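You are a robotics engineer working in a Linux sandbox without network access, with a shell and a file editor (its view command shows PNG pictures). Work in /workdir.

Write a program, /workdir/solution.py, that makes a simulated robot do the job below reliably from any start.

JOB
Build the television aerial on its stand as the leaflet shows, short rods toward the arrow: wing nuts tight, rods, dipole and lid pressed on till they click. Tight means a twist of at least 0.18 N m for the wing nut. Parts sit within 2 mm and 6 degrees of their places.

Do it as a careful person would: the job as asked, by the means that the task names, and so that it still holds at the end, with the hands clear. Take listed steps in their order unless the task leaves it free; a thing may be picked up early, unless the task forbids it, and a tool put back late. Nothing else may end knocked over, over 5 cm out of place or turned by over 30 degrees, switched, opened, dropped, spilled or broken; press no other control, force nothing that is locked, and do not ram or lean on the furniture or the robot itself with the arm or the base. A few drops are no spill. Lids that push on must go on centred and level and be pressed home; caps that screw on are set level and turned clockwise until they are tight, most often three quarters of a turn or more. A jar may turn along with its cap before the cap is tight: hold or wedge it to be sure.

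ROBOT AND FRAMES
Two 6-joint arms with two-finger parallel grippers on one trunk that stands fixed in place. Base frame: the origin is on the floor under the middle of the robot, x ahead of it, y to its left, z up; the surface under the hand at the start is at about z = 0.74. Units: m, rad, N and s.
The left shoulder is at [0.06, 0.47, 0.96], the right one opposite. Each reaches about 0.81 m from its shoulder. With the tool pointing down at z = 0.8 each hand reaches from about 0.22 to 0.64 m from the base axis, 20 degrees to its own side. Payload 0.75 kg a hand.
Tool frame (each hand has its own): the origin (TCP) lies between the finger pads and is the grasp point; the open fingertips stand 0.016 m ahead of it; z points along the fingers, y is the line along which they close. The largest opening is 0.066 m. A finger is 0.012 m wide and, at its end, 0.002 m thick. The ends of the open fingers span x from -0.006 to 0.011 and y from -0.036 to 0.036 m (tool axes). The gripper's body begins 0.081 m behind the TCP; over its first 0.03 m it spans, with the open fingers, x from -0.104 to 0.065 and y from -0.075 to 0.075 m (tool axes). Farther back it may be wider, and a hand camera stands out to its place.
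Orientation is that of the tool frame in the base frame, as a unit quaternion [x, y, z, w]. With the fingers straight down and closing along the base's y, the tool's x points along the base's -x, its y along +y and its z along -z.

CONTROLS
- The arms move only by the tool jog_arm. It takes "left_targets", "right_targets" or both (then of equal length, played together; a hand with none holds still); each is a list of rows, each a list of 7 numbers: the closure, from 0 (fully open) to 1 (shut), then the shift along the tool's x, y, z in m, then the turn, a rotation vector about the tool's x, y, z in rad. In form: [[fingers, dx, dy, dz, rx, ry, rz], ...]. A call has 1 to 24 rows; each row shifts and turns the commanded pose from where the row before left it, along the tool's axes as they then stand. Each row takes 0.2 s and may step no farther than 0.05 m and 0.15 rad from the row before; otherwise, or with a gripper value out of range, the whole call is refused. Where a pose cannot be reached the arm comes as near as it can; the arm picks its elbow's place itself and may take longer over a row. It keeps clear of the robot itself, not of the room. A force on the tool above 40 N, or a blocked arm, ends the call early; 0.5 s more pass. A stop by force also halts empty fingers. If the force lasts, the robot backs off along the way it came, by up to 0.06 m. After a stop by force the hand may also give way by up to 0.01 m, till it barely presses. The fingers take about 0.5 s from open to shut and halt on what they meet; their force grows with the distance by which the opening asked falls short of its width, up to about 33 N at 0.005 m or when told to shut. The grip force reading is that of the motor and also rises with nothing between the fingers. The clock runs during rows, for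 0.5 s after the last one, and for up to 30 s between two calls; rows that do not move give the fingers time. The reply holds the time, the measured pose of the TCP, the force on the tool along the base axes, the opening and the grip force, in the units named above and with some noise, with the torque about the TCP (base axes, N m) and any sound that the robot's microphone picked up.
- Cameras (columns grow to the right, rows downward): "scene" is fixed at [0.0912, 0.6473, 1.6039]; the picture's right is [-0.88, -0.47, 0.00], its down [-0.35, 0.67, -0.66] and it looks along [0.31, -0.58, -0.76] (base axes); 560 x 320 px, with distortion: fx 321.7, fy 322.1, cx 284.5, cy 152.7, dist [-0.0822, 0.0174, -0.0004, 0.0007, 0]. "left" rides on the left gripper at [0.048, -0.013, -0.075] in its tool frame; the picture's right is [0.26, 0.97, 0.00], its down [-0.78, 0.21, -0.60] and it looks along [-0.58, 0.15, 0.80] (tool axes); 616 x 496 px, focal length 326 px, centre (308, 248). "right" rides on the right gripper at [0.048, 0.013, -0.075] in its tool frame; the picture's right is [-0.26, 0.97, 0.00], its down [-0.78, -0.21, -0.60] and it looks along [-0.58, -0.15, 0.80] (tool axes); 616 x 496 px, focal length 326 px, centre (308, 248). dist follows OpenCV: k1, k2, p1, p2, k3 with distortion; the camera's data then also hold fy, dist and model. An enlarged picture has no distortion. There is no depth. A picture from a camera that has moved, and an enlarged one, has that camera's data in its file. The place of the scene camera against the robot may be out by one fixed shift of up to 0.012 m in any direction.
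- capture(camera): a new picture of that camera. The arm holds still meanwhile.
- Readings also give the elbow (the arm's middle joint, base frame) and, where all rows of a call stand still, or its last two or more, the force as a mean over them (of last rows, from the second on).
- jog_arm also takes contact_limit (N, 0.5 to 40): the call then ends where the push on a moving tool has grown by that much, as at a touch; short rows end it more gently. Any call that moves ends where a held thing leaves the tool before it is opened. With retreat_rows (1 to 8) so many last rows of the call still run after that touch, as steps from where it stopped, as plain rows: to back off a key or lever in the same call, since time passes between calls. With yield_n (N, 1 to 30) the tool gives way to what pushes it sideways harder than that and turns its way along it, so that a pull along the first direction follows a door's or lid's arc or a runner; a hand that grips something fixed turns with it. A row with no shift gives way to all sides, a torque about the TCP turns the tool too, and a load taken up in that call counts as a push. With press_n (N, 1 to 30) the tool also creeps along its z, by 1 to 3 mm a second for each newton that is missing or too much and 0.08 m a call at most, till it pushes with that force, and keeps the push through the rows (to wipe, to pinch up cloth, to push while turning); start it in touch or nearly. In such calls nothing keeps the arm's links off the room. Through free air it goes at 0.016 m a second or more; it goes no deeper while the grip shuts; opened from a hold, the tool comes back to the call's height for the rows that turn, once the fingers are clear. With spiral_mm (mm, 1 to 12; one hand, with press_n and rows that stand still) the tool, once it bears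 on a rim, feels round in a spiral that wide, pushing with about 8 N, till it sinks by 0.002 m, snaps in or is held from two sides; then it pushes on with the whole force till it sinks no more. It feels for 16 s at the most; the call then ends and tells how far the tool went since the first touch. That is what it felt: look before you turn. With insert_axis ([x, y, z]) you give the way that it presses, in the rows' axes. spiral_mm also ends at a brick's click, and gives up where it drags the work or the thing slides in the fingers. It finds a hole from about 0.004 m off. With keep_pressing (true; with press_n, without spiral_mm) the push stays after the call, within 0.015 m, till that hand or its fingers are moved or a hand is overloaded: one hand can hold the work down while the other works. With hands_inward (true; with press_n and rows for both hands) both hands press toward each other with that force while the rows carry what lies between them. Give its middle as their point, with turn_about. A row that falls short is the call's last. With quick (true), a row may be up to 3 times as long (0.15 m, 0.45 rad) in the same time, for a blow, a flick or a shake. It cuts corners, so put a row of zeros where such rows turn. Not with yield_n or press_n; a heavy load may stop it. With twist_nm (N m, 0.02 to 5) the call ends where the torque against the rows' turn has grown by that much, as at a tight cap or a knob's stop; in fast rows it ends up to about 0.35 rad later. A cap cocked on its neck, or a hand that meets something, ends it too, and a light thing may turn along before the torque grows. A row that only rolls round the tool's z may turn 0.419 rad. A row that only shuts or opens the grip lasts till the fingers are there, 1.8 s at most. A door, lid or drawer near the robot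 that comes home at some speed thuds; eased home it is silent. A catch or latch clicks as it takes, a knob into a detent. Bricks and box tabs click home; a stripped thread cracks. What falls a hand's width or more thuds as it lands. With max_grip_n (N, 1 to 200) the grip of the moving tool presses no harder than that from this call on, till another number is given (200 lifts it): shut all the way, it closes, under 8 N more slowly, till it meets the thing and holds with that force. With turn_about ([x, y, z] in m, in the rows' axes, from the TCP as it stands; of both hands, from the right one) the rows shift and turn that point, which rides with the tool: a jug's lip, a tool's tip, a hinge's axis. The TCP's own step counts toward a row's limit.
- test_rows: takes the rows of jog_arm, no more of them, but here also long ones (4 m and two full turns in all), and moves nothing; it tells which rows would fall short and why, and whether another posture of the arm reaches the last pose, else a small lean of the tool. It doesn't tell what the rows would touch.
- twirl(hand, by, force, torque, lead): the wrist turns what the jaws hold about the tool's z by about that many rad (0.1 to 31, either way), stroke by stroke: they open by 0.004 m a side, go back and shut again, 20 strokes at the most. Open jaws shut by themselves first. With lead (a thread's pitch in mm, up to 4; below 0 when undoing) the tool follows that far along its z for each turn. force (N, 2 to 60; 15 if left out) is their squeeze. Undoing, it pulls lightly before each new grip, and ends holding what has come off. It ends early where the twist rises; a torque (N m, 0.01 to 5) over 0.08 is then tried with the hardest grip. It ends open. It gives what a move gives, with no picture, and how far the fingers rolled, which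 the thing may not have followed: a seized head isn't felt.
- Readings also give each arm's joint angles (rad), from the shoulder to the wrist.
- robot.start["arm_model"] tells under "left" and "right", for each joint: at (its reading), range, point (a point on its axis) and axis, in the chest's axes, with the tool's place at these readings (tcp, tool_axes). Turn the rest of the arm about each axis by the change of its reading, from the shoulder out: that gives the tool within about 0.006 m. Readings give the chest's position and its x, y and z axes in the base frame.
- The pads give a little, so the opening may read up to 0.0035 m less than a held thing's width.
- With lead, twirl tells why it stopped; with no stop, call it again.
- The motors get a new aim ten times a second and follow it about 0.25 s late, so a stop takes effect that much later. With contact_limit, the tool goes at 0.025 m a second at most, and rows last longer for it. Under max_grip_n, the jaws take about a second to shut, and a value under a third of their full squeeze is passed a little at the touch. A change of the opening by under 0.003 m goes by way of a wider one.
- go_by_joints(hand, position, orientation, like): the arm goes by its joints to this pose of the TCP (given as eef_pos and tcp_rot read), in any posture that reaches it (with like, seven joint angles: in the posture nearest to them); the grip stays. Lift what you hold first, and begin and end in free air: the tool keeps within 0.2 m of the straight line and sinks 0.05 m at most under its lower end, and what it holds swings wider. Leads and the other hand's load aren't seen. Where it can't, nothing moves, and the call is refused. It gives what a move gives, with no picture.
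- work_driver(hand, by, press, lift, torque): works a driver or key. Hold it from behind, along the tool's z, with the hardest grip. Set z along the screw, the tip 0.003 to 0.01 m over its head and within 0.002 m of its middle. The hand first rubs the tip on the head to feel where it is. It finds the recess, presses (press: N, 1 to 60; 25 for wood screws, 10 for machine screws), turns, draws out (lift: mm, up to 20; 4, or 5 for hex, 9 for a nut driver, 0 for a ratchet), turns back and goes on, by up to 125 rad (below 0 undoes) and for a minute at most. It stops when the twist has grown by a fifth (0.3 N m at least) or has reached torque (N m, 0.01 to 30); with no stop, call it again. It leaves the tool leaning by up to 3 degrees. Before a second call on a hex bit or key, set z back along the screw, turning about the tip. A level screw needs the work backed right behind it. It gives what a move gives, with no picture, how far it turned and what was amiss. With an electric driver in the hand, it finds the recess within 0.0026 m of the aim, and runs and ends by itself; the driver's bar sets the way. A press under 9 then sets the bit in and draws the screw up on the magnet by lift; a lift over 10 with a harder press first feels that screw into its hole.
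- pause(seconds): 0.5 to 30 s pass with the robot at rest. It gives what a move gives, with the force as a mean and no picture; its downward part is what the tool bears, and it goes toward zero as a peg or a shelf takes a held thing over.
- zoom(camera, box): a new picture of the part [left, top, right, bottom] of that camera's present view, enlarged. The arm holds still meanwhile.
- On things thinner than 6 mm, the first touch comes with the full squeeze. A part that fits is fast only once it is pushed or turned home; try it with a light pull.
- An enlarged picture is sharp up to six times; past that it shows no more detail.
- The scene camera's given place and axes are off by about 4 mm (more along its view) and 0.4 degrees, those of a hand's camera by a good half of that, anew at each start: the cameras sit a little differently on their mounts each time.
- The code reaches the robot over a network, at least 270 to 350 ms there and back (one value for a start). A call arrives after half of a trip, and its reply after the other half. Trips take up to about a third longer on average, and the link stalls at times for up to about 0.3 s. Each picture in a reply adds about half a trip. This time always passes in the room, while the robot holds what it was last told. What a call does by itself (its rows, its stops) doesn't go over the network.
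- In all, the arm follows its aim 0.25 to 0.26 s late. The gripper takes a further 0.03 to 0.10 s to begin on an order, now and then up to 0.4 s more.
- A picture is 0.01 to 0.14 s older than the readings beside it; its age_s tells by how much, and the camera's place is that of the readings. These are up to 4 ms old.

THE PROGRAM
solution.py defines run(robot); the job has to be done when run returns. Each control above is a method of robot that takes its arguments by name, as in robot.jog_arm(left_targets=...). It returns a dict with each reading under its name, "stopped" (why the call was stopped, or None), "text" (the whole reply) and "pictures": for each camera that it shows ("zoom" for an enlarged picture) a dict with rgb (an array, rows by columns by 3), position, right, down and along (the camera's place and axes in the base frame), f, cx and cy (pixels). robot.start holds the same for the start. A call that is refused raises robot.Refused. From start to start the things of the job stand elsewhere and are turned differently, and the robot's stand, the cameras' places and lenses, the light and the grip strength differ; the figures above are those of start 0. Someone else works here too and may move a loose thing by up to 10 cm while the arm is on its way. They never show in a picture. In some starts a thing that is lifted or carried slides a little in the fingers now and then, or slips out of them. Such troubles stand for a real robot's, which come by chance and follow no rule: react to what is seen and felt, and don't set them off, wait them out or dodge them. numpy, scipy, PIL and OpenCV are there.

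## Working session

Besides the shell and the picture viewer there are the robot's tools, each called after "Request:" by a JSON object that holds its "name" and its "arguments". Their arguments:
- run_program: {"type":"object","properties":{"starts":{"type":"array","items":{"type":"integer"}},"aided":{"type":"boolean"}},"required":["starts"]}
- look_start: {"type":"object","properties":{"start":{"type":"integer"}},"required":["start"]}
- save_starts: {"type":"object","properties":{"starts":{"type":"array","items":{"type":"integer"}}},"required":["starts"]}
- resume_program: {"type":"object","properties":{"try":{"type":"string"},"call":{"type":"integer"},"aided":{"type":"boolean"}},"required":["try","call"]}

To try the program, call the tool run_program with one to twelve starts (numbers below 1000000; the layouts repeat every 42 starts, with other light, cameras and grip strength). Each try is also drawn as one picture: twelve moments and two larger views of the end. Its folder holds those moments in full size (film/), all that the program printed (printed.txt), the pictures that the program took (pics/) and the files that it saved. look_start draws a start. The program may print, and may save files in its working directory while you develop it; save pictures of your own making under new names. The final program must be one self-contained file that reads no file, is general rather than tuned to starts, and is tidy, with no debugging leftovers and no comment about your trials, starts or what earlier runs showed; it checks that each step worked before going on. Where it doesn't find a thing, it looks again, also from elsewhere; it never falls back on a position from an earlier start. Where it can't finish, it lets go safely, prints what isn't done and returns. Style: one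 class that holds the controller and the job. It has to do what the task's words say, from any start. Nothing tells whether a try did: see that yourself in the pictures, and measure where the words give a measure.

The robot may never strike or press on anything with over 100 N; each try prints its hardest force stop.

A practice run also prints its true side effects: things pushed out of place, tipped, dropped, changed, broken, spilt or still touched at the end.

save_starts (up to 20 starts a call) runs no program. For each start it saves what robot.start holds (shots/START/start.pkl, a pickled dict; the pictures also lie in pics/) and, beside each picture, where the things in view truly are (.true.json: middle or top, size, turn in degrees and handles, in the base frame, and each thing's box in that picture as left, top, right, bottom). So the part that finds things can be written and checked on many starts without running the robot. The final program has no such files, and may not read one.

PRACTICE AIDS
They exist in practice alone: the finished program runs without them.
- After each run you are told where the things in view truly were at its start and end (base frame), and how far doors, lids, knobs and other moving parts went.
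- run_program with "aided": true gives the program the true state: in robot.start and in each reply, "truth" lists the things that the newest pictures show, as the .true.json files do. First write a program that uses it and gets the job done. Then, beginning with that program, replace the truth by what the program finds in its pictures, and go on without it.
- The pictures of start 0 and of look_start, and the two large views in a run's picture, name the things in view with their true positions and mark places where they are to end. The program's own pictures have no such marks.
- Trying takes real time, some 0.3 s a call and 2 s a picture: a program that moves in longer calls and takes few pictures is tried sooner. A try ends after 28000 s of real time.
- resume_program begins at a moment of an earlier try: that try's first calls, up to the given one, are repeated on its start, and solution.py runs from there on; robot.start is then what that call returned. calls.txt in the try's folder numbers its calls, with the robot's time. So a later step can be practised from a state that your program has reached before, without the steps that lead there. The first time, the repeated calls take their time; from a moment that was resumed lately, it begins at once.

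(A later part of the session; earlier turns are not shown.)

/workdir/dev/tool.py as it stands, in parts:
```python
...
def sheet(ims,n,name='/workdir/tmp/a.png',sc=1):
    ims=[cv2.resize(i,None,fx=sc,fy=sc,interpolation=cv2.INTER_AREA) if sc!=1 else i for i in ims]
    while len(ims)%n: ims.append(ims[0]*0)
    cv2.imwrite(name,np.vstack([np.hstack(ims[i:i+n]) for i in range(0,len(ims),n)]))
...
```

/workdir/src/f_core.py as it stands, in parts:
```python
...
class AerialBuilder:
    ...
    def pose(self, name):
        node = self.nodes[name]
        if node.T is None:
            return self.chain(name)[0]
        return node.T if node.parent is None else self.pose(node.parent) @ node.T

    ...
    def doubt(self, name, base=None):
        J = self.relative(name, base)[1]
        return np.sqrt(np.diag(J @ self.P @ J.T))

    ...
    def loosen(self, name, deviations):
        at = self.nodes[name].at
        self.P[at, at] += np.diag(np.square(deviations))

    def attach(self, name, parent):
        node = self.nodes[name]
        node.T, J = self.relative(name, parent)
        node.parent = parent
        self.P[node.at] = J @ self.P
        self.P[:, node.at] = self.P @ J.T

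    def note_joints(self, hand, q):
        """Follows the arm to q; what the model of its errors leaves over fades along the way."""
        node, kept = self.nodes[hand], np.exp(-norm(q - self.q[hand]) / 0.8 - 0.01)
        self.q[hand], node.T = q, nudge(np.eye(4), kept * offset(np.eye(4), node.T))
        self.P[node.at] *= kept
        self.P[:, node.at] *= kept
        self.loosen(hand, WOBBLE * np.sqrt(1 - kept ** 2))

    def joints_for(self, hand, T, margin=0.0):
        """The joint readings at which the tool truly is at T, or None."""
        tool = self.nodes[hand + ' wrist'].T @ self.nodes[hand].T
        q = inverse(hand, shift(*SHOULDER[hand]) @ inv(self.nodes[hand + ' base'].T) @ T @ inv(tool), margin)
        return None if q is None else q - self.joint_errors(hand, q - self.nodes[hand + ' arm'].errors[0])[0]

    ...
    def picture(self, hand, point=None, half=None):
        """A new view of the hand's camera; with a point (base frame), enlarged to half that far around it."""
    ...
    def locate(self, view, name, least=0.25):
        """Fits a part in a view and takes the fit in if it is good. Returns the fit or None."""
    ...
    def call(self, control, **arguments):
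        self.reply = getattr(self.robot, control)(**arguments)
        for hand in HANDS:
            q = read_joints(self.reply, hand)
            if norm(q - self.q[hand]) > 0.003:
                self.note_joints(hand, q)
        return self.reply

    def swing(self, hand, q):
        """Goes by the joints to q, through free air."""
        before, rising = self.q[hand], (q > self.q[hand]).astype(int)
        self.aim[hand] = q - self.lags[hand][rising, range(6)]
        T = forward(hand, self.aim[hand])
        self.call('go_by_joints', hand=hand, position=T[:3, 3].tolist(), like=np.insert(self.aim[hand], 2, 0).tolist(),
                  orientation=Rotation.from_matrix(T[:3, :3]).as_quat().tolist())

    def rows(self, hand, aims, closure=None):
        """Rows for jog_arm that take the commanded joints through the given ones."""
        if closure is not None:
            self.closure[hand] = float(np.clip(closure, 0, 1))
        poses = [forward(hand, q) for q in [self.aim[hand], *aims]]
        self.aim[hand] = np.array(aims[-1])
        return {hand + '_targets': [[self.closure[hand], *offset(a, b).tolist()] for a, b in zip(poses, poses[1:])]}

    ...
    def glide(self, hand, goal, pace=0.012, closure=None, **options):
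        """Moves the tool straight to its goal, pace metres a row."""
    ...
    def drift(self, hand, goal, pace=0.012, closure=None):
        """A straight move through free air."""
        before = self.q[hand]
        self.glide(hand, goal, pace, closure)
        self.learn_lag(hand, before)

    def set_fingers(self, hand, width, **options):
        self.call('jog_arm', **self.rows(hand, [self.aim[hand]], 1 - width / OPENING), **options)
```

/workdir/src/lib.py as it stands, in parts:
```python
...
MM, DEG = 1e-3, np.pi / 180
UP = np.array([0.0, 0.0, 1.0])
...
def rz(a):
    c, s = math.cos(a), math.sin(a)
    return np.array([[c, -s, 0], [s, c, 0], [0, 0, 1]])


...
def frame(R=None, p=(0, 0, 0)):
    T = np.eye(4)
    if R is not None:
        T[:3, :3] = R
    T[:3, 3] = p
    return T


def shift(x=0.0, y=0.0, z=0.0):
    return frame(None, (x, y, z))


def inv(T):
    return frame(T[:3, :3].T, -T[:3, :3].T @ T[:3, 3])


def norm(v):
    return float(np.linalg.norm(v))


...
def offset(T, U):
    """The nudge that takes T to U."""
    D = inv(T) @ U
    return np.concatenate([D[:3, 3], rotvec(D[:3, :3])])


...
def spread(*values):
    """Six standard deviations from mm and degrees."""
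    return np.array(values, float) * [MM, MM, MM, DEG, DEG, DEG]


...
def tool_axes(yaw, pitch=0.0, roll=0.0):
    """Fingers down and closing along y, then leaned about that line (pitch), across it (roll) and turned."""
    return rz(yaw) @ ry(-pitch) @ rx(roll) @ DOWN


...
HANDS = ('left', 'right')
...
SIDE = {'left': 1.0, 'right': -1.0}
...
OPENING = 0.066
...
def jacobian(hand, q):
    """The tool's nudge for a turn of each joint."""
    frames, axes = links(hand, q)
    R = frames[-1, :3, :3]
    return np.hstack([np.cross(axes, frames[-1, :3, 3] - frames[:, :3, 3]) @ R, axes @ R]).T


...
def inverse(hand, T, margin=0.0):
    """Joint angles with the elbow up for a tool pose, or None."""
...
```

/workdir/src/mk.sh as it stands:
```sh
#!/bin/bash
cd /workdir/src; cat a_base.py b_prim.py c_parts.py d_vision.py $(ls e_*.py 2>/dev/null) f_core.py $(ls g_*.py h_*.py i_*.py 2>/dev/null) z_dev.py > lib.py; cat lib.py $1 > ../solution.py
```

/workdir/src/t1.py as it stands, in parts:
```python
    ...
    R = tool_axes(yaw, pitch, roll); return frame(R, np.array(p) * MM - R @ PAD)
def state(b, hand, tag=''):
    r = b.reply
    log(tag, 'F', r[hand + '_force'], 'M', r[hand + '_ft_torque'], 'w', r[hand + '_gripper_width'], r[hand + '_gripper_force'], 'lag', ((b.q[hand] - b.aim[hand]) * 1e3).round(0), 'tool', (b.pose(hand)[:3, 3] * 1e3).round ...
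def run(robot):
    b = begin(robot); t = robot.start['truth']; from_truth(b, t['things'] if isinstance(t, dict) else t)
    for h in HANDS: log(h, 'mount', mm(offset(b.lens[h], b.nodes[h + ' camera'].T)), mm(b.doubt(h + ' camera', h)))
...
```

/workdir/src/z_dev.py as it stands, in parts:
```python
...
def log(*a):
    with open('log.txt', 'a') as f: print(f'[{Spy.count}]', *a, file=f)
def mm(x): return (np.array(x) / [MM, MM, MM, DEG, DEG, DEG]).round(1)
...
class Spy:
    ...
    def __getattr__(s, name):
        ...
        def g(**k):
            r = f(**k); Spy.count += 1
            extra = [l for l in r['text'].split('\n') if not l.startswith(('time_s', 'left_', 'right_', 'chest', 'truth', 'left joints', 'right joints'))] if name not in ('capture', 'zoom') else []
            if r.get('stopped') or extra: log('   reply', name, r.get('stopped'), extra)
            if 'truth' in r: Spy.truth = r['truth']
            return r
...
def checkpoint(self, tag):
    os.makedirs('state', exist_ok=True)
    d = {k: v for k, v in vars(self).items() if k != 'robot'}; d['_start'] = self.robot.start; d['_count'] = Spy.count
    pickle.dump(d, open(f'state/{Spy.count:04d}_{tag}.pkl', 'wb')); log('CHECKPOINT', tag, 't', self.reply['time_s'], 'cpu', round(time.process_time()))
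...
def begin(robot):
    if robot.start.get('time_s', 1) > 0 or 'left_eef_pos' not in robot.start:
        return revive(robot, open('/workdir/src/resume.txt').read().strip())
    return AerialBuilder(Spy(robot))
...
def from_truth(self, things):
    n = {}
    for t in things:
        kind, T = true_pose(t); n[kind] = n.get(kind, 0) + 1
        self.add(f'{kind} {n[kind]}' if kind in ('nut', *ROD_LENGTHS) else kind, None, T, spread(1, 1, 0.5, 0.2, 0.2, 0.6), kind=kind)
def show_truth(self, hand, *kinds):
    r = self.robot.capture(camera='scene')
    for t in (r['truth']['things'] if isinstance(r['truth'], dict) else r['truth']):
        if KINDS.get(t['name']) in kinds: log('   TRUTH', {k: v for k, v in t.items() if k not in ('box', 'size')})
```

```bash
cd /workdir/runs/011_start2; cut -c1-210 log.txt; cd /workdir/tmp; rm -f a.png; python - <<'EOF'
exec(open('/workdir/src/lib.py').read())
import glob
ims=[]
for f in sorted(glob.glob('/workdir/runs/011_start2/g?.pkl')):
    rgb,C,T=pickle.load(open(f,'rb')); ims.append(((rgb[...,::-1]/255.)**.55*255).astype(np.uint8))
ims+=[cv2.imread(f) for f in sorted(glob.glob('/workdir/runs/011_start2/fit/*.jpg'))]
while len(ims)%3: ims.append(ims[0]*0)
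cv2.imwrite('a.png',np.vstack([np.hstack(ims[i:i+3]) for i in range(0,len(ims),3)]))
EOF
```

```text
[0] left mount [-1.3 -1.   3.1  0.1 -0.  -0.1] [0.3 0.3 0.2 0.2 0.2 0.1]
[0] right mount [ 3.2  0.9  1.   0.2  0.  -0.1] [0.3 0.3 0.2 0.2 0.2 0.1]
[3] no ik 1
[3] no ik 2
[6]   fit stand ok score 0.49 odd 6.5 share 0.96 away [10.9  9.2  1.2  2.6 -0.2 -2.8]
[6]   fit boom ok score 0.45 odd 1.7 share 1.00 away [ 1.2  1.3  0.3 -0.1  0.2 -0.1]
[6]   fit clamp ok score 0.64 odd 1.5 share 1.00 away [-1.2  0.3  0.5 -0.1 -0.1 -0.3]
[6]   fit dipole ok score 0.54 odd 5.7 share 1.00 away [-2.9 -1.5 -0.1  0.1 -0.  -0.3]
[6]   fit bracket ok score 0.40 odd 2.2 share 1.00 away [-1.4  0.1 -0.1  0.3 -0.1  0. ]
[8]   fit bracket none
[8]   fit nut 3 ok score 0.57 odd 3.5 share 1.00 away [-0.5  4.1  1.5 -0.   0.1 -0.2]
[8]   fit reflector 3 ok score 0.43 odd 2.0 share 0.89 away [-1.1 -0.  -0.6  0.4 -0.  -0.1]
[8]   fit clamp none
[9] z 0.06 err [ 0.1  1.7  1.1 -0.1  0.1 -0. ] F [-5.7, 1.5, 0.9] M [0.08, 0.17, 0.0] w 0.0 24.0 lag [-0.  3. 12. -2.  4.  0.] tool [473.4 341.7 821.9]
[10] z 0.04 err [-1.6  0.1  0.1  0.  -0.2 -0.1] F [1.7, -0.7, 2.7] M [0.01, 0.18, -0.04] w 0.0 23.7 lag [-4.  4.  1. -3.  1. -3.] tool [475.1 340.1 802.9]
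[11] z 0.03 err [-0.3 -0.3  0.2  0.  -0.2 -0.1] F [0.8, 1.0, 2.4] M [0.05, 0.16, 0.03] w 0.0 23.7 lag [-3.  2.  6. -3. -2.  1.] tool [473.8 339.7 792.8]
[12] z 0.02 err [-0.4 -0.4  0.3  0.  -0.2 -0.1] F [1.1, -1.0, 1.7] M [0.01, 0.18, 0.05] w 0.0 23.2 lag [ 0.  3.  6. -4. -4.  5.] tool [473.9 339.6 782.7]
[13] z 0.015 err [ 0.6 -0.1 -0.5  0.  -0.2 -0.1] F [1.4, 0.5, 2.4] M [-0.02, 0.11, 0.04] w 0.0 24.1 lag [ 2. -2. 12. -5. -7.  5.] tool [472.9 339.9 778.5]
[14] z 0.01 err [ 2.7  0.5  0.3 -0.2  0.4 -0.1] F [-3.4, 1.6, 2.7] M [0.02, 0.15, -0.01] w 0.0 24.1 lag [ 3.  0. 17. -4.  0.  5.] tool [470.8 340.5 772.7]
[15] press 5 F [-4.4, 2.3, 1.8] M [0.03, 0.18, 0.02] w 0.0 24.2 lag [ 3.  4. 16. -4. -2.  4.] tool [471.1 340.4 766.3]
[16] press 10 F [-4.6, 1.1, 3.4] M [0.04, 0.12, 0.01] w 0.0 24.3 lag [ 3.  2. 13. -3.  3.  3.] tool [471.4 340.4 762.8]
[17] press 15 F [-12.2, 4.7, 13.5] M [0.06, 0.11, 0.04] w 0.0 23.8 lag [  3. -10.  13.  -3.  15.   3.] tool [471.4 340.4 762.8]
[18] press 20 F [-19.3, 6.8, 23.2] M [0.04, 0.16, 0.02] w 0.0 24.3 lag [  2. -19.  10.  -4.  26.   3.] tool [472.3 340.5 762.4]
[19] press 25 F [-21.5, 7.0, 31.0] M [0.15, 0.5, 0.02] w 0.0 24.3 lag [  2. -31.  11.  -4.  37.   2.] tool [472.3 340.5 762.4]
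[20]    reply jog_arm stopped in row 2 (left hand): the force on the tool passed its limit at 46 N (the readings are from after the stop); the commanded pose is now the measured one ['stops so far: 1, the harde
[20] press 30 F [-7.6, 2.4, 10.8] M [0.11, 0.15, -0.01] w 0.0007 2.6 lag [  1. -43.  10.   0.  49.   4.] tool [472.7 340.5 762.6]
[21]    reply jog_arm None ['stops so far: 1, the hardest at 46 N']
[21] press 35 F [-3.4, 1.2, 12.3] M [0.1, 0.31, 0.06] w 0.0 0.0 lag [  1. -55.  13.   0.  56.   2.] tool [473.  340.3 762.5]
[22]    reply jog_arm None ['stops so far: 1, the hardest at 46 N']
[22] press 40 F [-7.9, 2.5, 20.0] M [0.11, 0.51, 0.04] w 0.0 0.0 lag [  1. -68.  14.   0.  67.   1.] tool [473.  340.3 762.5]
[23]    reply jog_arm None ['stops so far: 1, the hardest at 46 N']
[23] press 45 F [-13.5, 4.7, 30.2] M [0.2, 0.8, 0.05] w 0.0 0.1 lag [  2. -80.  17.  -2.  72.   2.] tool [473.3 340.4 762.1]
[24]    reply jog_arm stopped in row 3 (left hand): the force on the tool passed its limit at 47 N (the readings are from after the stop); the commanded pose is now the measured one ['stops so far: 2, the harde
[24] press 50 F [-3.7, 0.0, 3.2] M [-0.06, -0.08, 0.01] w 0.0 0.0 lag [  2. -94.  19.  -1.  87.   1.] tool [472.9 340.2 762.8]
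[25]    reply jog_arm None ['stops so far: 2, the hardest at 47 N']
[25] press 40 F [-0.1, -0.1, -2.6] M [-0.04, -0.15, -0.01] w 0.0 0.0 lag [  2. -70.  15.   0.  81.   0.] tool [470.  341.2 763.1]
[26]    reply jog_arm None ['stops so far: 2, the hardest at 47 N']
[26] press 30 F [-0.3, 0.4, -4.0] M [-0.06, -0.15, -0.02] w 0.0 0.1 lag [  2. -60.  12.  -0.  85.   1.] tool [468.2 341.6 769.6]
[27]    reply jog_arm None ['stops so far: 2, the hardest at 47 N']
[27] press 20 F [0.3, 0.6, -4.6] M [-0.03, -0.15, 0.01] w 0.0 0.0 lag [  2. -56.   9.  -1.  85.   1.] tool [468.  341.6 778.3]
[28]    reply jog_arm None ['stops so far: 2, the hardest at 47 N']
[28] press 10 F [-0.3, -0.3, -3.9] M [-0.02, -0.17, 0.01] w 0.0 0.1 lag [  3. -53.   3.  -1.  86.   1.] tool [469.1 341.2 788.5]
[29]    reply jog_arm None ['stops so far: 2, the hardest at 47 N']
[29] press 0 F [0.6, -0.2, -3.4] M [-0.02, -0.15, -0.05] w 0.0 0.1 lag [  2. -57.   4.  -1.  88.  -1.] tool [468.6 341.8 800.1]
[30]    reply jog_arm None ['stops so far: 2, the hardest at 47 N']
[30] press -10 F [0.6, 0.0, -3.6] M [-0.04, -0.16, 0.0] w 0.0 0.0 lag [  2. -52.  -1.  -2.  89.  -0.] tool [468.8 341.6 808.9]
[31]    reply jog_arm None ['stops so far: 2, the hardest at 47 N']
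[31] press -20 F [-0.2, 0.5, -3.8] M [-0.05, -0.16, -0.02] w 0.0 0.1 lag [  2. -48.  -6.  -1.  92.  -0.] tool [469.4 341.5 818.8]
[32]    reply jog_arm None ['stops so far: 2, the hardest at 47 N']
[32] press -30 F [-0.1, -0.3, -3.5] M [-0.06, -0.19, -0.03] w 0.0 0.0 lag [  1. -45. -10.  -1.  93.   2.] tool [469.5 341.5 828.4]
[33]    reply jog_arm None ['stops so far: 2, the hardest at 47 N']
[34]    reply jog_arm None ['stops so far: 2, the hardest at 47 N']
[34] above F [1.3, -0.7, 2.2] M [0.04, 0.2, 0.02] w 0.0 0.0 lag [  -2. -100.   -7.   -3.  101.   -4.] tool [474.4 340.5 824.2]
[35]    reply jog_arm None ['stops so far: 2, the hardest at 47 N']
[35] stop True F [-1.9, 1.1, 2.5] M [0.09, 0.14, 0.0] w 0.0 0.0 lag [   2. -106.   20.   -4.   83.    1.] tool [475.1 338.8 774.9]
[36]    reply jog_arm None ['stops so far: 2, the hardest at 47 N']
[36] still F [-1.7, 0.8, 2.4] M [0.08, 0.15, 0.01] w 0.0 0.1 lag [0. 0. 0. 0. 0. 0.] tool [475.1 338.8 774.9]
[37]    reply jog_arm None ['stops so far: 2, the hardest at 47 N']
[37] still F [-0.8, -0.2, 2.5] M [0.05, 0.12, 0.01] w 0.0 0.0 lag [0. 0. 0. 0. 0. 0.] tool [475.1 338.8 774.9]
[38]    reply jog_arm None ['stops so far: 2, the hardest at 47 N']
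[38] up 10 F [-1.5, 0.6, -1.4] M [-0.03, -0.17, -0.02] w 0.0 0.1 lag [ 0. 24.  2. -1. -9.  1.] tool [472.  339.7 774.4]
[39]    reply jog_arm None ['stops so far: 2, the hardest at 47 N']
[39] up 20 F [0.5, -0.4, -4.2] M [-0.03, -0.13, -0.01] w 0.0 0.0 lag [ 1. 41.  4. -1. -9.  2.] tool [468.6 340.7 776.7]
[40]    reply jog_arm None ['stops so far: 2, the hardest at 47 N']
[40] up 30 F [1.3, 0.5, -3.5] M [-0.02, -0.14, -0.04] w 0.0 0.1 lag [ -0.  37.   8.   1. -10.  -2.] tool [468.1 341.  787.2]
[41]    reply jog_arm None ['stops so far: 2, the hardest at 47 N']
[41] up 40 F [0.0, -0.7, -4.0] M [-0.03, -0.17, -0.05] w 0.0 0.0 lag [ -0.  36.  13.   1. -13.  -1.] tool [467.5 341.2 796.6]
[42]    reply jog_arm None ['stops so far: 2, the hardest at 47 N']
[42] up 50 F [-0.6, 0.0, -3.3] M [-0.03, -0.15, -0.02] w 0.0 0.0 lag [ -0.  36.  14.   0. -13.   0.] tool [467.4 341.3 806.4]
[43]    reply jog_arm None ['stops so far: 2, the hardest at 47 N']
[43] up 40 F [-1.6, 0.8, 0.4] M [0.05, 0.16, -0.01] w 0.0 0.1 lag [ 0. 16.  6. -0. -1. -0.] tool [470.7 340.2 806.7]
[44]    reply jog_arm None ['stops so far: 2, the hardest at 47 N']
[44] up 30 F [-1.4, 1.2, 2.5] M [0.04, 0.12, 0.02] w 0.0 0.1 lag [-0.  1.  0.  1. -3. -1.] tool [475.2 338.7 804.5]
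[45]    reply jog_arm None ['stops so far: 2, the hardest at 47 N']
[45] up 20 F [0.4, 0.1, 2.1] M [0.07, 0.14, -0.01] w 0.0 0.1 lag [-0. -0. -3.  1. -3. -3.] tool [476.6 338.4 795.7]
[46]    reply go_by_joints None ['stops so far: 2, the hardest at 47 N']
[47]    reply jog_arm None ['stops so far: 2, the hardest at 47 N']
[48]    reply jog_arm None ['stops so far: 2, the hardest at 47 N']
[48] near F [0.6, -0.7, 1.5] M [0.04, 0.14, -0.01] w 0.0 0.0 lag [-5.  1. -1.  5.  7. -4.] tool [473.2 341.  764.8]
[49]    reply jog_arm None ['stops so far: 2, the hardest at 47 N']
[49] press_n F [-3.8, 0.7, 13.3] M [0.02, 0.05, -0.01] w 0.0 0.2 lag [-5.  5.  1.  3.  1. -3.] tool [473.1 341.1 762.5]
[50]    reply jog_arm None ['stops so far: 2, the hardest at 47 N']
[50] still F [-2.6, 0.5, 11.2] M [0.04, 0.09, -0.02] w 0.0 0.1 lag [0. 0. 0. 0. 0. 0.] tool [473.1 341.1 762.5]
[51]    reply jog_arm None ['stops so far: 2, the hardest at 47 N']
[51] still F [-3.0, -0.1, 11.1] M [0.04, 0.12, 0.02] w 0.0 0.0 lag [0. 0. 0. 0. 0. 0.] tool [473.1 341.1 762.5]
[52]    reply jog_arm None ['stops so far: 2, the hardest at 47 N']
[52] up 10 F [2.2, -0.1, 0.4] M [-0.07, -0.21, -0.03] w 0.0 0.1 lag [  1.  22.   1.  -1. -14.   2.] tool [471.4 341.4 763. ]
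[53]    reply jog_arm None ['stops so far: 2, the hardest at 47 N']
[53] up 20 F [5.1, -1.5, -3.0] M [0.0, -0.13, -0.01] w 0.0 0.1 lag [  1.  44.   3.  -1. -15.   2.] tool [466.8 342.7 763.1]
[54]    reply jog_arm None ['stops so far: 2, the hardest at 47 N']
[54] up 30 F [1.7, -1.1, -4.0] M [-0.02, -0.18, -0.03] w 0.0 0.1 lag [  2.  41.   7.  -1. -12.   3.] tool [465.5 342.8 773.4]
[55]    reply jog_arm None ['stops so far: 2, the hardest at 47 N']
[55] up 40 F [0.3, -0.2, -3.6] M [-0.03, -0.15, -0.01] w 0.0 0.1 lag [  2.  44.  10.  -2. -12.   4.] tool [464.4 343.3 781.7]
[56]    reply jog_arm None ['stops so far: 2, the hardest at 47 N']
[56] up 50 F [-0.3, 0.4, -3.9] M [-0.03, -0.14, 0.0] w 0.0 0.1 lag [  2.  43.  12.  -2. -11.   3.] tool [464.1 343.2 791.6]
[57]    reply jog_arm None ['stops so far: 2, the hardest at 47 N']
[57] up 40 F [-2.2, 0.0, 0.9] M [0.07, 0.12, -0.03] w 0.0 0.0 lag [ 2. 22.  7. -2.  4.  2.] tool [466.2 342.7 791.6]
[58]    reply jog_arm None ['stops so far: 2, the hardest at 47 N']
[58] up 30 F [-1.1, 0.2, 2.2] M [0.1, 0.18, -0.01] w 0.0 0.0 lag [ 2.  2.  1. -0.  2.  2.] tool [471.5 341.  791.4]
[59]    reply jog_arm None ['stops so far: 2, the hardest at 47 N']
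[59] up 20 F [-1.0, -0.3, 2.7] M [0.06, 0.17, 0.01] w 0.0 0.0 lag [ 2.  3. -1. -0.  1.  2.] tool [472.8 340.5 781.7]
[60]    reply go_by_joints None ['stops so far: 2, the hardest at 47 N']
[61]    reply go_by_joints None ['stops so far: 2, the hardest at 47 N']
[62]    reply jog_arm None ['stops so far: 2, the hardest at 47 N']
[63]   fit stand ok score 0.63 odd 3.4 share 0.64 away [ 1.2 -1.  -1.9 -0.1 -0.3 -0.4]
[64]    reply jog_arm None ['stops so far: 2, the hardest at 47 N']
[65]    reply jog_arm None ['stops so far: 2, the hardest at 47 N']
[66]    reply jog_arm None ['stops so far: 2, the hardest at 47 N']
[66] push 1 F [7.6, -3.2, -0.7] M [0.09, 0.1, 0.03] w 0.0001 0.8 lag [ -5.  44. -11.   0.  13.  -1.] tool [508.6 229.4 765.9]
[67]    reply jog_arm None ['stops so far: 2, the hardest at 47 N']
[67] push 2 F [11.3, -3.8, -3.0] M [0.07, 0.12, 0.01] w 0.0 0.0 lag [-7. 43. -9. -5.  5.  1.] tool [505.  229.9 765.9]
[68]    reply jog_arm None ['stops so far: 2, the hardest at 47 N']
[68] push 3 F [14.3, -5.3, -3.9] M [0.05, 0.05, 0.06] w 0.0 0.0 lag [ -9.  43. -13.  -9.   2.   3.] tool [502.6 230.3 766.8]
[69]    reply jog_arm None ['stops so far: 2, the hardest at 47 N']
[69] push 4 F [14.7, -4.2, -3.3] M [0.13, -0.01, 0.09] w 0.0 0.0 lag [-12.  43. -18.  -9.   7.   5.] tool [499.3 231.1 768.3]
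[70]    reply jog_arm None ['stops so far: 2, the hardest at 47 N']
[70] push 5 F [14.9, -4.0, -1.9] M [0.08, -0.01, 0.1] w 0.0 0.1 lag [-15.  42. -20.  -7.   3.   2.] tool [496.4 231.4 769.1]
[71]    reply jog_arm None ['stops so far: 2, the hardest at 47 N']
[71] push 6 F [12.5, -0.7, -3.1] M [0.0, -0.19, 0.1] w 0.0 0.1 lag [-16.  29.  -1. -10. -12.   7.] tool [490.2 232.5 770.7]
[72]    reply jog_arm None ['stops so far: 2, the hardest at 47 N']
[73]    TRUTH {'name': 'aerial stand', 'centre': [0.452, 0.115, 0.803], 'yaw': -88.0, 'tilt': 0, 'foot_top_z': [0.747, 0.859]}
```

View /workdir/tmp/a.png

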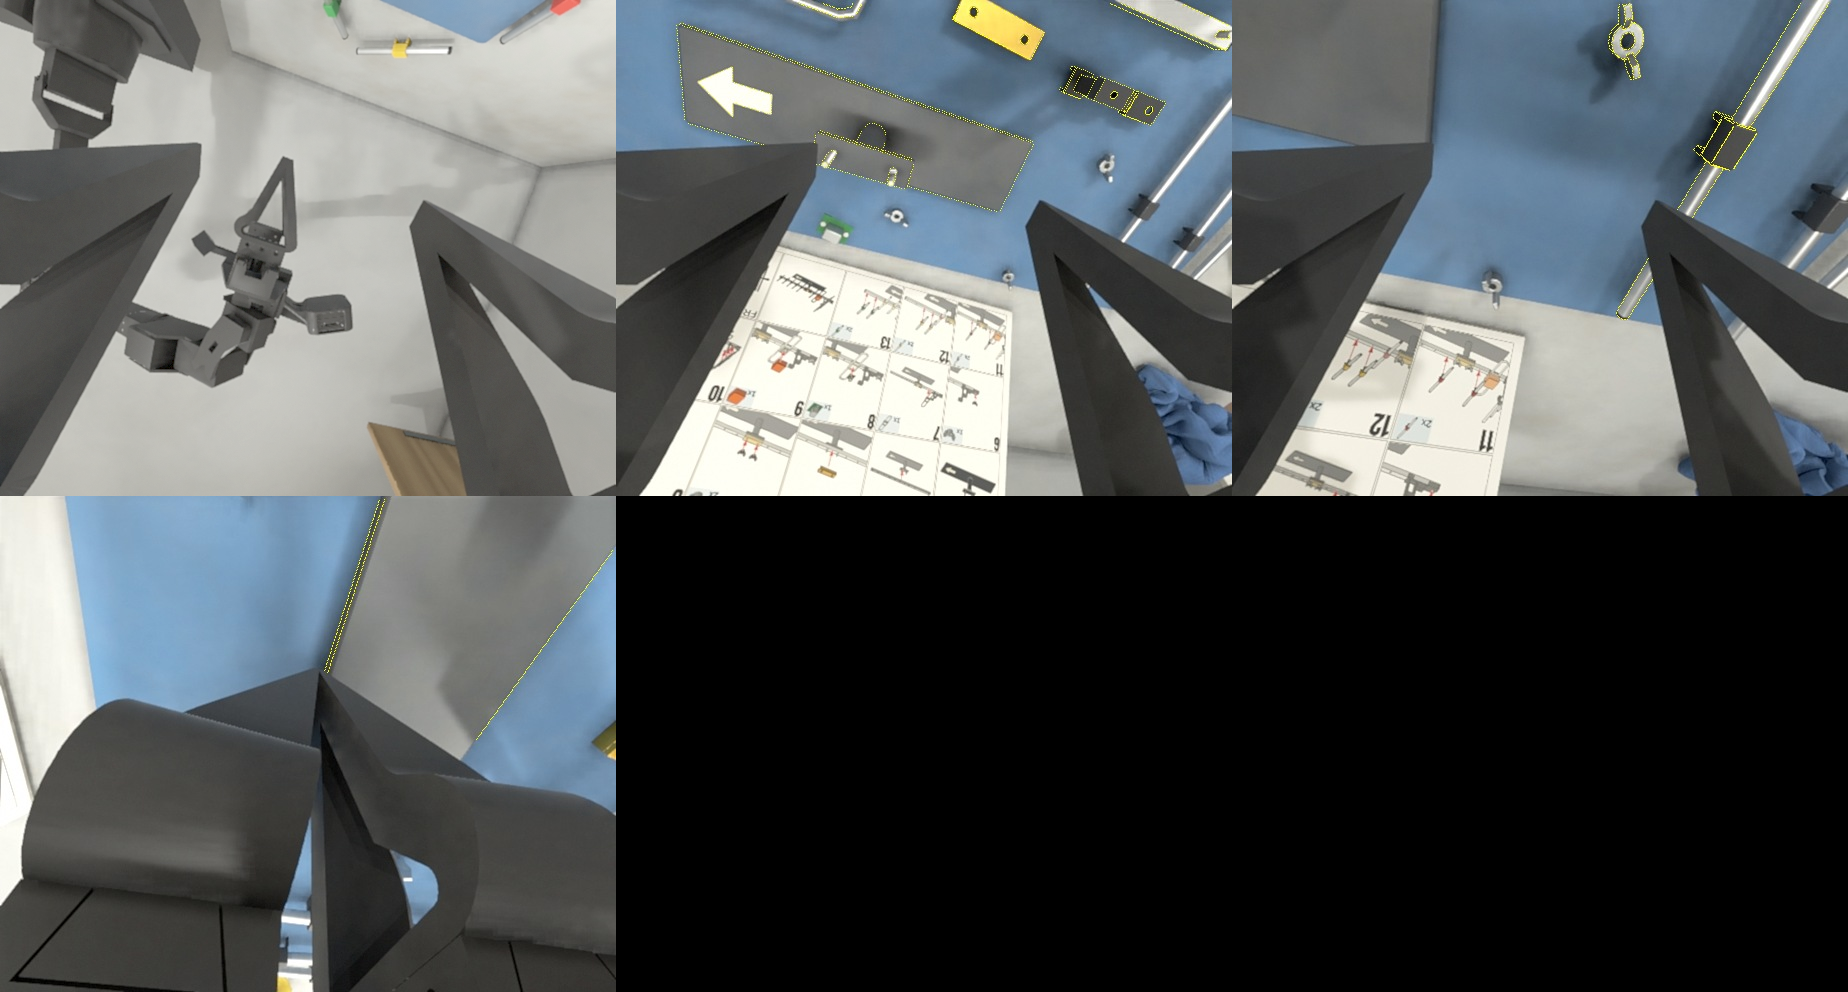

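```bash
cd /workdir/src && python - <<'EOF'
s=open('z_dev.py').read()
s=s.replace("'left joints', 'right joints'))]","'left joints', 'right joints', 'stops so far'))]")
s=s.replace("log('   reply', name, r.get('stopped'), extra)","log('   reply', name, r.get('stopped'), [e for e in extra if e])")
s+='''
def state(b, hand, tag=''):
    r = b.reply
    log(tag, 'F', r[hand + '_force'], 'M', r[hand + '_ft_torque'], 'w', r[hand + '_gripper_width'], r[hand + '_gripper_force'], 'lag', ((b.q[hand] - b.aim[hand]) * 1e3).round(0), 'tool', (b.pose(hand)[:3, 3] * 1e3).round(1))
'''
open('z_dev.py','w').write(s)
s=open('f_core.py').read()
s=s.replace('''                self.note_joints(hand, q)
        return self.reply
''','''                self.note_joints(hand, q)
            if self.reply['stopped'] and 'now the measured one' in self.reply['stopped'] and hand + '_targets' in arguments:
                self.aim[hand] = q
        return self.reply
''')
open('f_core.py','w').write(s)
EOF
cat > tcommon.py <<'EOF'
PAD = np.array([3.5, 0, 12]) * MM
STIFFNESS = np.array([300, 530, 300, 100, 130, 30.])
def grip_pose(p, yaw, pitch=0., roll=0.):
    R = tool_axes(yaw, pitch, roll); return frame(R, np.array(p) * MM - R @ PAD)
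def lifted(T, z): return shift(z=z) @ T
def backed(T, d): return T @ shift(z=-d)
def goto(b, h, T, height=0.97):
    for U in (b.pose(h), T):
        for k in np.linspace(1, 0, 11):
            q = b.joints_for(h, shift(z=max(height - U[2, 3], 0) * k) @ U)
            if q is not None: break
        if norm(q - b.q[h]) > 0.03: b.swing(h, q)
    b.swing(h, b.joints_for(h, T))
def settle(b, h, goal, tol=0.6, n=3):
    for k in range(n):
        e = (goal()[:3, 3] - b.pose(h)[:3, 3]) / MM
        log('   settle', e.round(1), mm(offset(b.pose(h), goal()))[3:])
        if norm(e[:2]) < tol: return
        b.drift(h, shift(z=-max(e[2], 0) * MM) @ goal())
def pick(b, h, name, G, width, gap=0.016, grip=200):
    b.loosen(name, spread(2, 2, 0.5, 0.3, 0.3, 2))
    if b.closure[h] > 0: b.set_fingers(h, OPENING)
    goto(b, h, backed(b.pose(name) @ G, 0.07)); b.locate(b.picture(h), name)
    b.drift(h, backed(b.pose(name) @ G, 0.025)); b.locate(b.picture(h), name)
    b.drift(h, backed(b.pose(name) @ G, 0.012), closure=1 - (width + gap) / OPENING)
    b.drift(h, b.pose(name) @ G); log('grasp error', mm(offset(b.pose(name) @ G, b.pose(h))))
    b.set_fingers(h, 0, max_grip_n=grip); state(b, h, 'gripped')
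    b.attach(name, h); b.loosen(name, spread(1.5, 1.5, 1.5, 2, 2, 2))
    b.drift(h, lifted(b.pose(h), 0.04)); state(b, h, 'lifted'); b.locate(b.picture(h), name)
    log('in hand', mm(offset(G, inv(b.nodes[name].T))), mm(b.doubt(name, h)))
def push(b, h, force):
    T = b.pose(h); J = jacobian(h, b.q[h])
    dq = J[:3].T @ (T[:3, :3].T @ force) / STIFFNESS
    b.call('jog_arm', **b.rows(h, [b.aim[h] + dq / 2, b.aim[h] + dq, b.aim[h] + dq]))
def hover(b, h, name, base, rel, first, others=()):
    goal = lambda z=0.: lifted(b.pose(base) @ rel, z) @ inv(b.nodes[name].T)
    b.loosen('stand', spread(1, 1, 0.3, 0.1, 0.1, 0.3))
    goto(b, h, goal(first + 0.04))
    b.loosen(name, spread(.5, .5, .5, 1, 1, 1))
    for z in (first + 0.015, first + 0.004):
        v = b.picture(h)
        for n in (name, base, *others): b.locate(v, n)
        b.drift(h, goal(z))
    v = b.picture(h)
    for n in (name, base, *others): b.locate(v, n)
    settle(b, h, lambda: goal(first + 0.003))
    log('doubt', mm(b.doubt(name, base)))
    return goal
def where(b, name, base, rel): return mm(offset(b.pose(base) @ rel, b.pose(name)))
def place(b, h, name, base, rel, first, others=(), width=0.015, forces=(5,), release=True):
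    goal = hover(b, h, name, base, rel, first, others)
    for z in np.arange(first - 0.002, -0.0045, -0.004):
        b.glide(h, goal(z)); state(b, h, f'z {z*1e3:.0f} at {where(b, name, base, rel)}')
        if b.reply[h + '_force'][2] > 12: break
    for f in forces:
        push(b, h, -f * UP); state(b, h, f'push {f} at {where(b, name, base, rel)}')
    if release: let_go(b, h, name, base, rel, others, width)
def let_go(b, h, name, base, rel, others, width):
    b.aim[h] = b.aim[h]; b.call('jog_arm', **b.rows(h, [b.q[h] - b.lags[h].mean(0)]))
    b.attach(name, base); b.loosen(name, spread(1, 1, 2, 2, 2, 2))
    b.set_fingers(h, width + 0.01)
    b.drift(h, lifted(b.pose(h), 0.03)); b.set_fingers(h, OPENING)
    v = b.picture(h)
    for n in (base, *others, name): b.locate(v, n)
    log('placed', name, where(b, name, base, rel), mm(b.doubt(name, base)))
def start(robot):
    b = begin(robot)
    if 'stand' not in b.nodes:
        t = robot.start['truth']; from_truth(b, t['things'] if isinstance(t, dict) else t)
        for hh in HANDS: b.swing(hh, inverse(hh, frame(tool_axes(0), [0.35, 0.42 * SIDE[hh], 1.05])))
    return b
EOF
cat > t2.py <<'EOF'
exec(open('/workdir/src/tcommon.py').read())
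def run(robot):
    b = start(robot); h = 'left'
    pick(b, h, 'boom', grip_pose([13, 0, 8], 0.), 0.015); b.checkpoint('boom held')
    place(b, h, 'boom', 'stand', shift(-0.0101, 0, 0.0858), 0.0262); show_truth(b, h, 'stand', 'boom'); b.checkpoint('boom')
    pick(b, h, 'clamp', grip_pose([0, 0, 8], 0.), 0.022)
    place(b, h, 'clamp', 'boom', shift(0, 0, 0.006), 0.0112, ('stand',), 0.022); show_truth(b, h, 'clamp'); b.checkpoint('clamp')
    pick(b, h, 'nut 3', grip_pose([0, 0, 11], np.pi / 2), 0.032); b.checkpoint('nut held')
    rel = frame(rz(2.1), (0.025, 0, 0.018))
    place(b, h, 'nut 3', 'boom', rel, 0.0082, ('clamp', 'stand'), release=False); show_truth(b, h, 'nut'); b.checkpoint('nut set')
    b.call('twirl', hand=h, by=9.0, lead=1.0); state(b, h, 'twirled'); show_truth(b, h, 'nut'); b.picture(h)
    b.call('twirl', hand=h, by=31.0, lead=1.0, torque=0.25); state(b, h, 'twirled'); show_truth(b, h, 'nut'); b.picture(h)
EOF
./mk.sh t2.py; cat > /workdir/src/sheet.py <<'EOF'
import sys,glob,cv2,numpy as np,os
# sheet.py run cols scale names...
run=glob.glob(f'/workdir/runs/{sys.argv[1]}*')[0]; n=int(sys.argv[2]); sc=float(sys.argv[3]); fs=[]
for a in sys.argv[4:]:
    if a=='fit': fs+=sorted(glob.glob(run+'/fit/*.jpg'))
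    elif '-' in a and a.replace('-','').isdigit():
        lo,hi=map(int,a.split('-')); fs+=[f for f in sorted(glob.glob(run+'/fit/*.jpg')) if lo<=int(os.path.basename(f)[:4])<=hi]
    elif a.isdigit(): fs.append(f'{run}/fit/{int(a):04d}.jpg')
    else: fs+=sorted(glob.glob(run+'/'+a))
ims=[]
for f in fs:
    im=cv2.imread(f)
    if im is None: print('missing',f); continue
    im=cv2.resize(im,(int(616*sc),int(496*sc)),interpolation=cv2.INTER_AREA if sc<1 else cv2.INTER_CUBIC); cv2.putText(im,os.path.basename(f)[:-4],(4,im.shape[0]-6),0,.5,(0,255,0),1); ims.append(im)
while len(ims)%n: ims.append(ims[0]*0)
cv2.imwrite('/workdir/tmp/a.png',np.vstack([np.hstack(ims[i:i+n]) for i in range(0,len(ims),n)]))
EOF
```

```text
(no output)
```

Request:
{"name": "run_program", "arguments": {"starts": [2], "aided": true}}

```text
start 2: the program ran to its end; ended at 204 s after 99 calls; force stops 0; side effects: none; picture: runs/012_start2/film.png
truly, at the start (base frame, m): aerial stand middle [0.46, 0.115, 0.803], turned -90.0 degrees; aerial boom middle [0.285, 0.113, 0.761], turned -90.0 degrees; boom clamp middle [0.337, 0.207, 0.753], turned -95.0 degrees; reflector bracket middle [0.355, 0.33, 0.793], turned -90.0 degrees; balun board middle [0.585, 0.104, 0.757], turned -14.0 degrees; wing nut middle [0.542, 0.171, 0.756], turned -105.0 degrees; wing nut middle [0.588, 0.338, 0.756], turned 28.0 degrees; wing nut middle [0.416, 0.372, 0.756], turned 33.0 degrees; folded dipole middle [0.355, -0.03, 0.761], turned 0.0 degrees; dipole lid middle [0.578, -0.057, 0.759], turned -175.0 degrees; reflector rod middle [0.406, 0.58, 0.751], turned -90.0 degrees; reflector rod middle [0.466, 0.525, 0.758], turned 96.0 degrees; reflector rod middle [0.445,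 0.441, 0.758], turned -90.0 degrees; long director rod middle [0.34, -0.211, 0.758], turned -90.0 degrees; long director rod middle [0.614, -0.214, 0.751], turned -3.0 degrees; medium director rod middle [0.36, -0.251, 0.758], turned -94.0 degrees
truly, at the end (base frame, m): aerial stand middle [0.458, 0.115, 0.803], turned -91.0 degrees; aerial boom middle [0.458, 0.112, 0.846], turned -90.0 degrees; boom clamp middle [0.459, 0.125, 0.844], turned -90.0 degrees; reflector bracket middle [0.355, 0.33, 0.793], turned -90.0 degrees; balun board middle [0.585, 0.104, 0.757], turned -14.0 degrees; wing nut middle [0.542, 0.171, 0.756], turned -105.0 degrees; wing nut middle [0.588, 0.338, 0.756], turned 28.0 degrees; wing nut middle [0.458, 0.1, 0.865], turned 146.0 degrees; folded dipole middle [0.355, -0.03, 0.761], turned 0.0 degrees; dipole lid middle [0.578, -0.057, 0.759], turned -175.0 degrees; reflector rod middle [0.406, 0.58, 0.751], turned -90.0 degrees; reflector rod middle [0.466, 0.525, 0.758], turned 96.0 degrees; reflector rod middle [0.445, 0.441, 0.758], turned -90.0 degrees; long director rod middle [0.34, -0.211, 0.758], turned -90.0 degrees; medium director rod middle [0.36, -0.251, 0.758], turned -94.0 degrees; medium director rod middle [0.516, -0.405, 0.751], turned 130.0 degrees
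```

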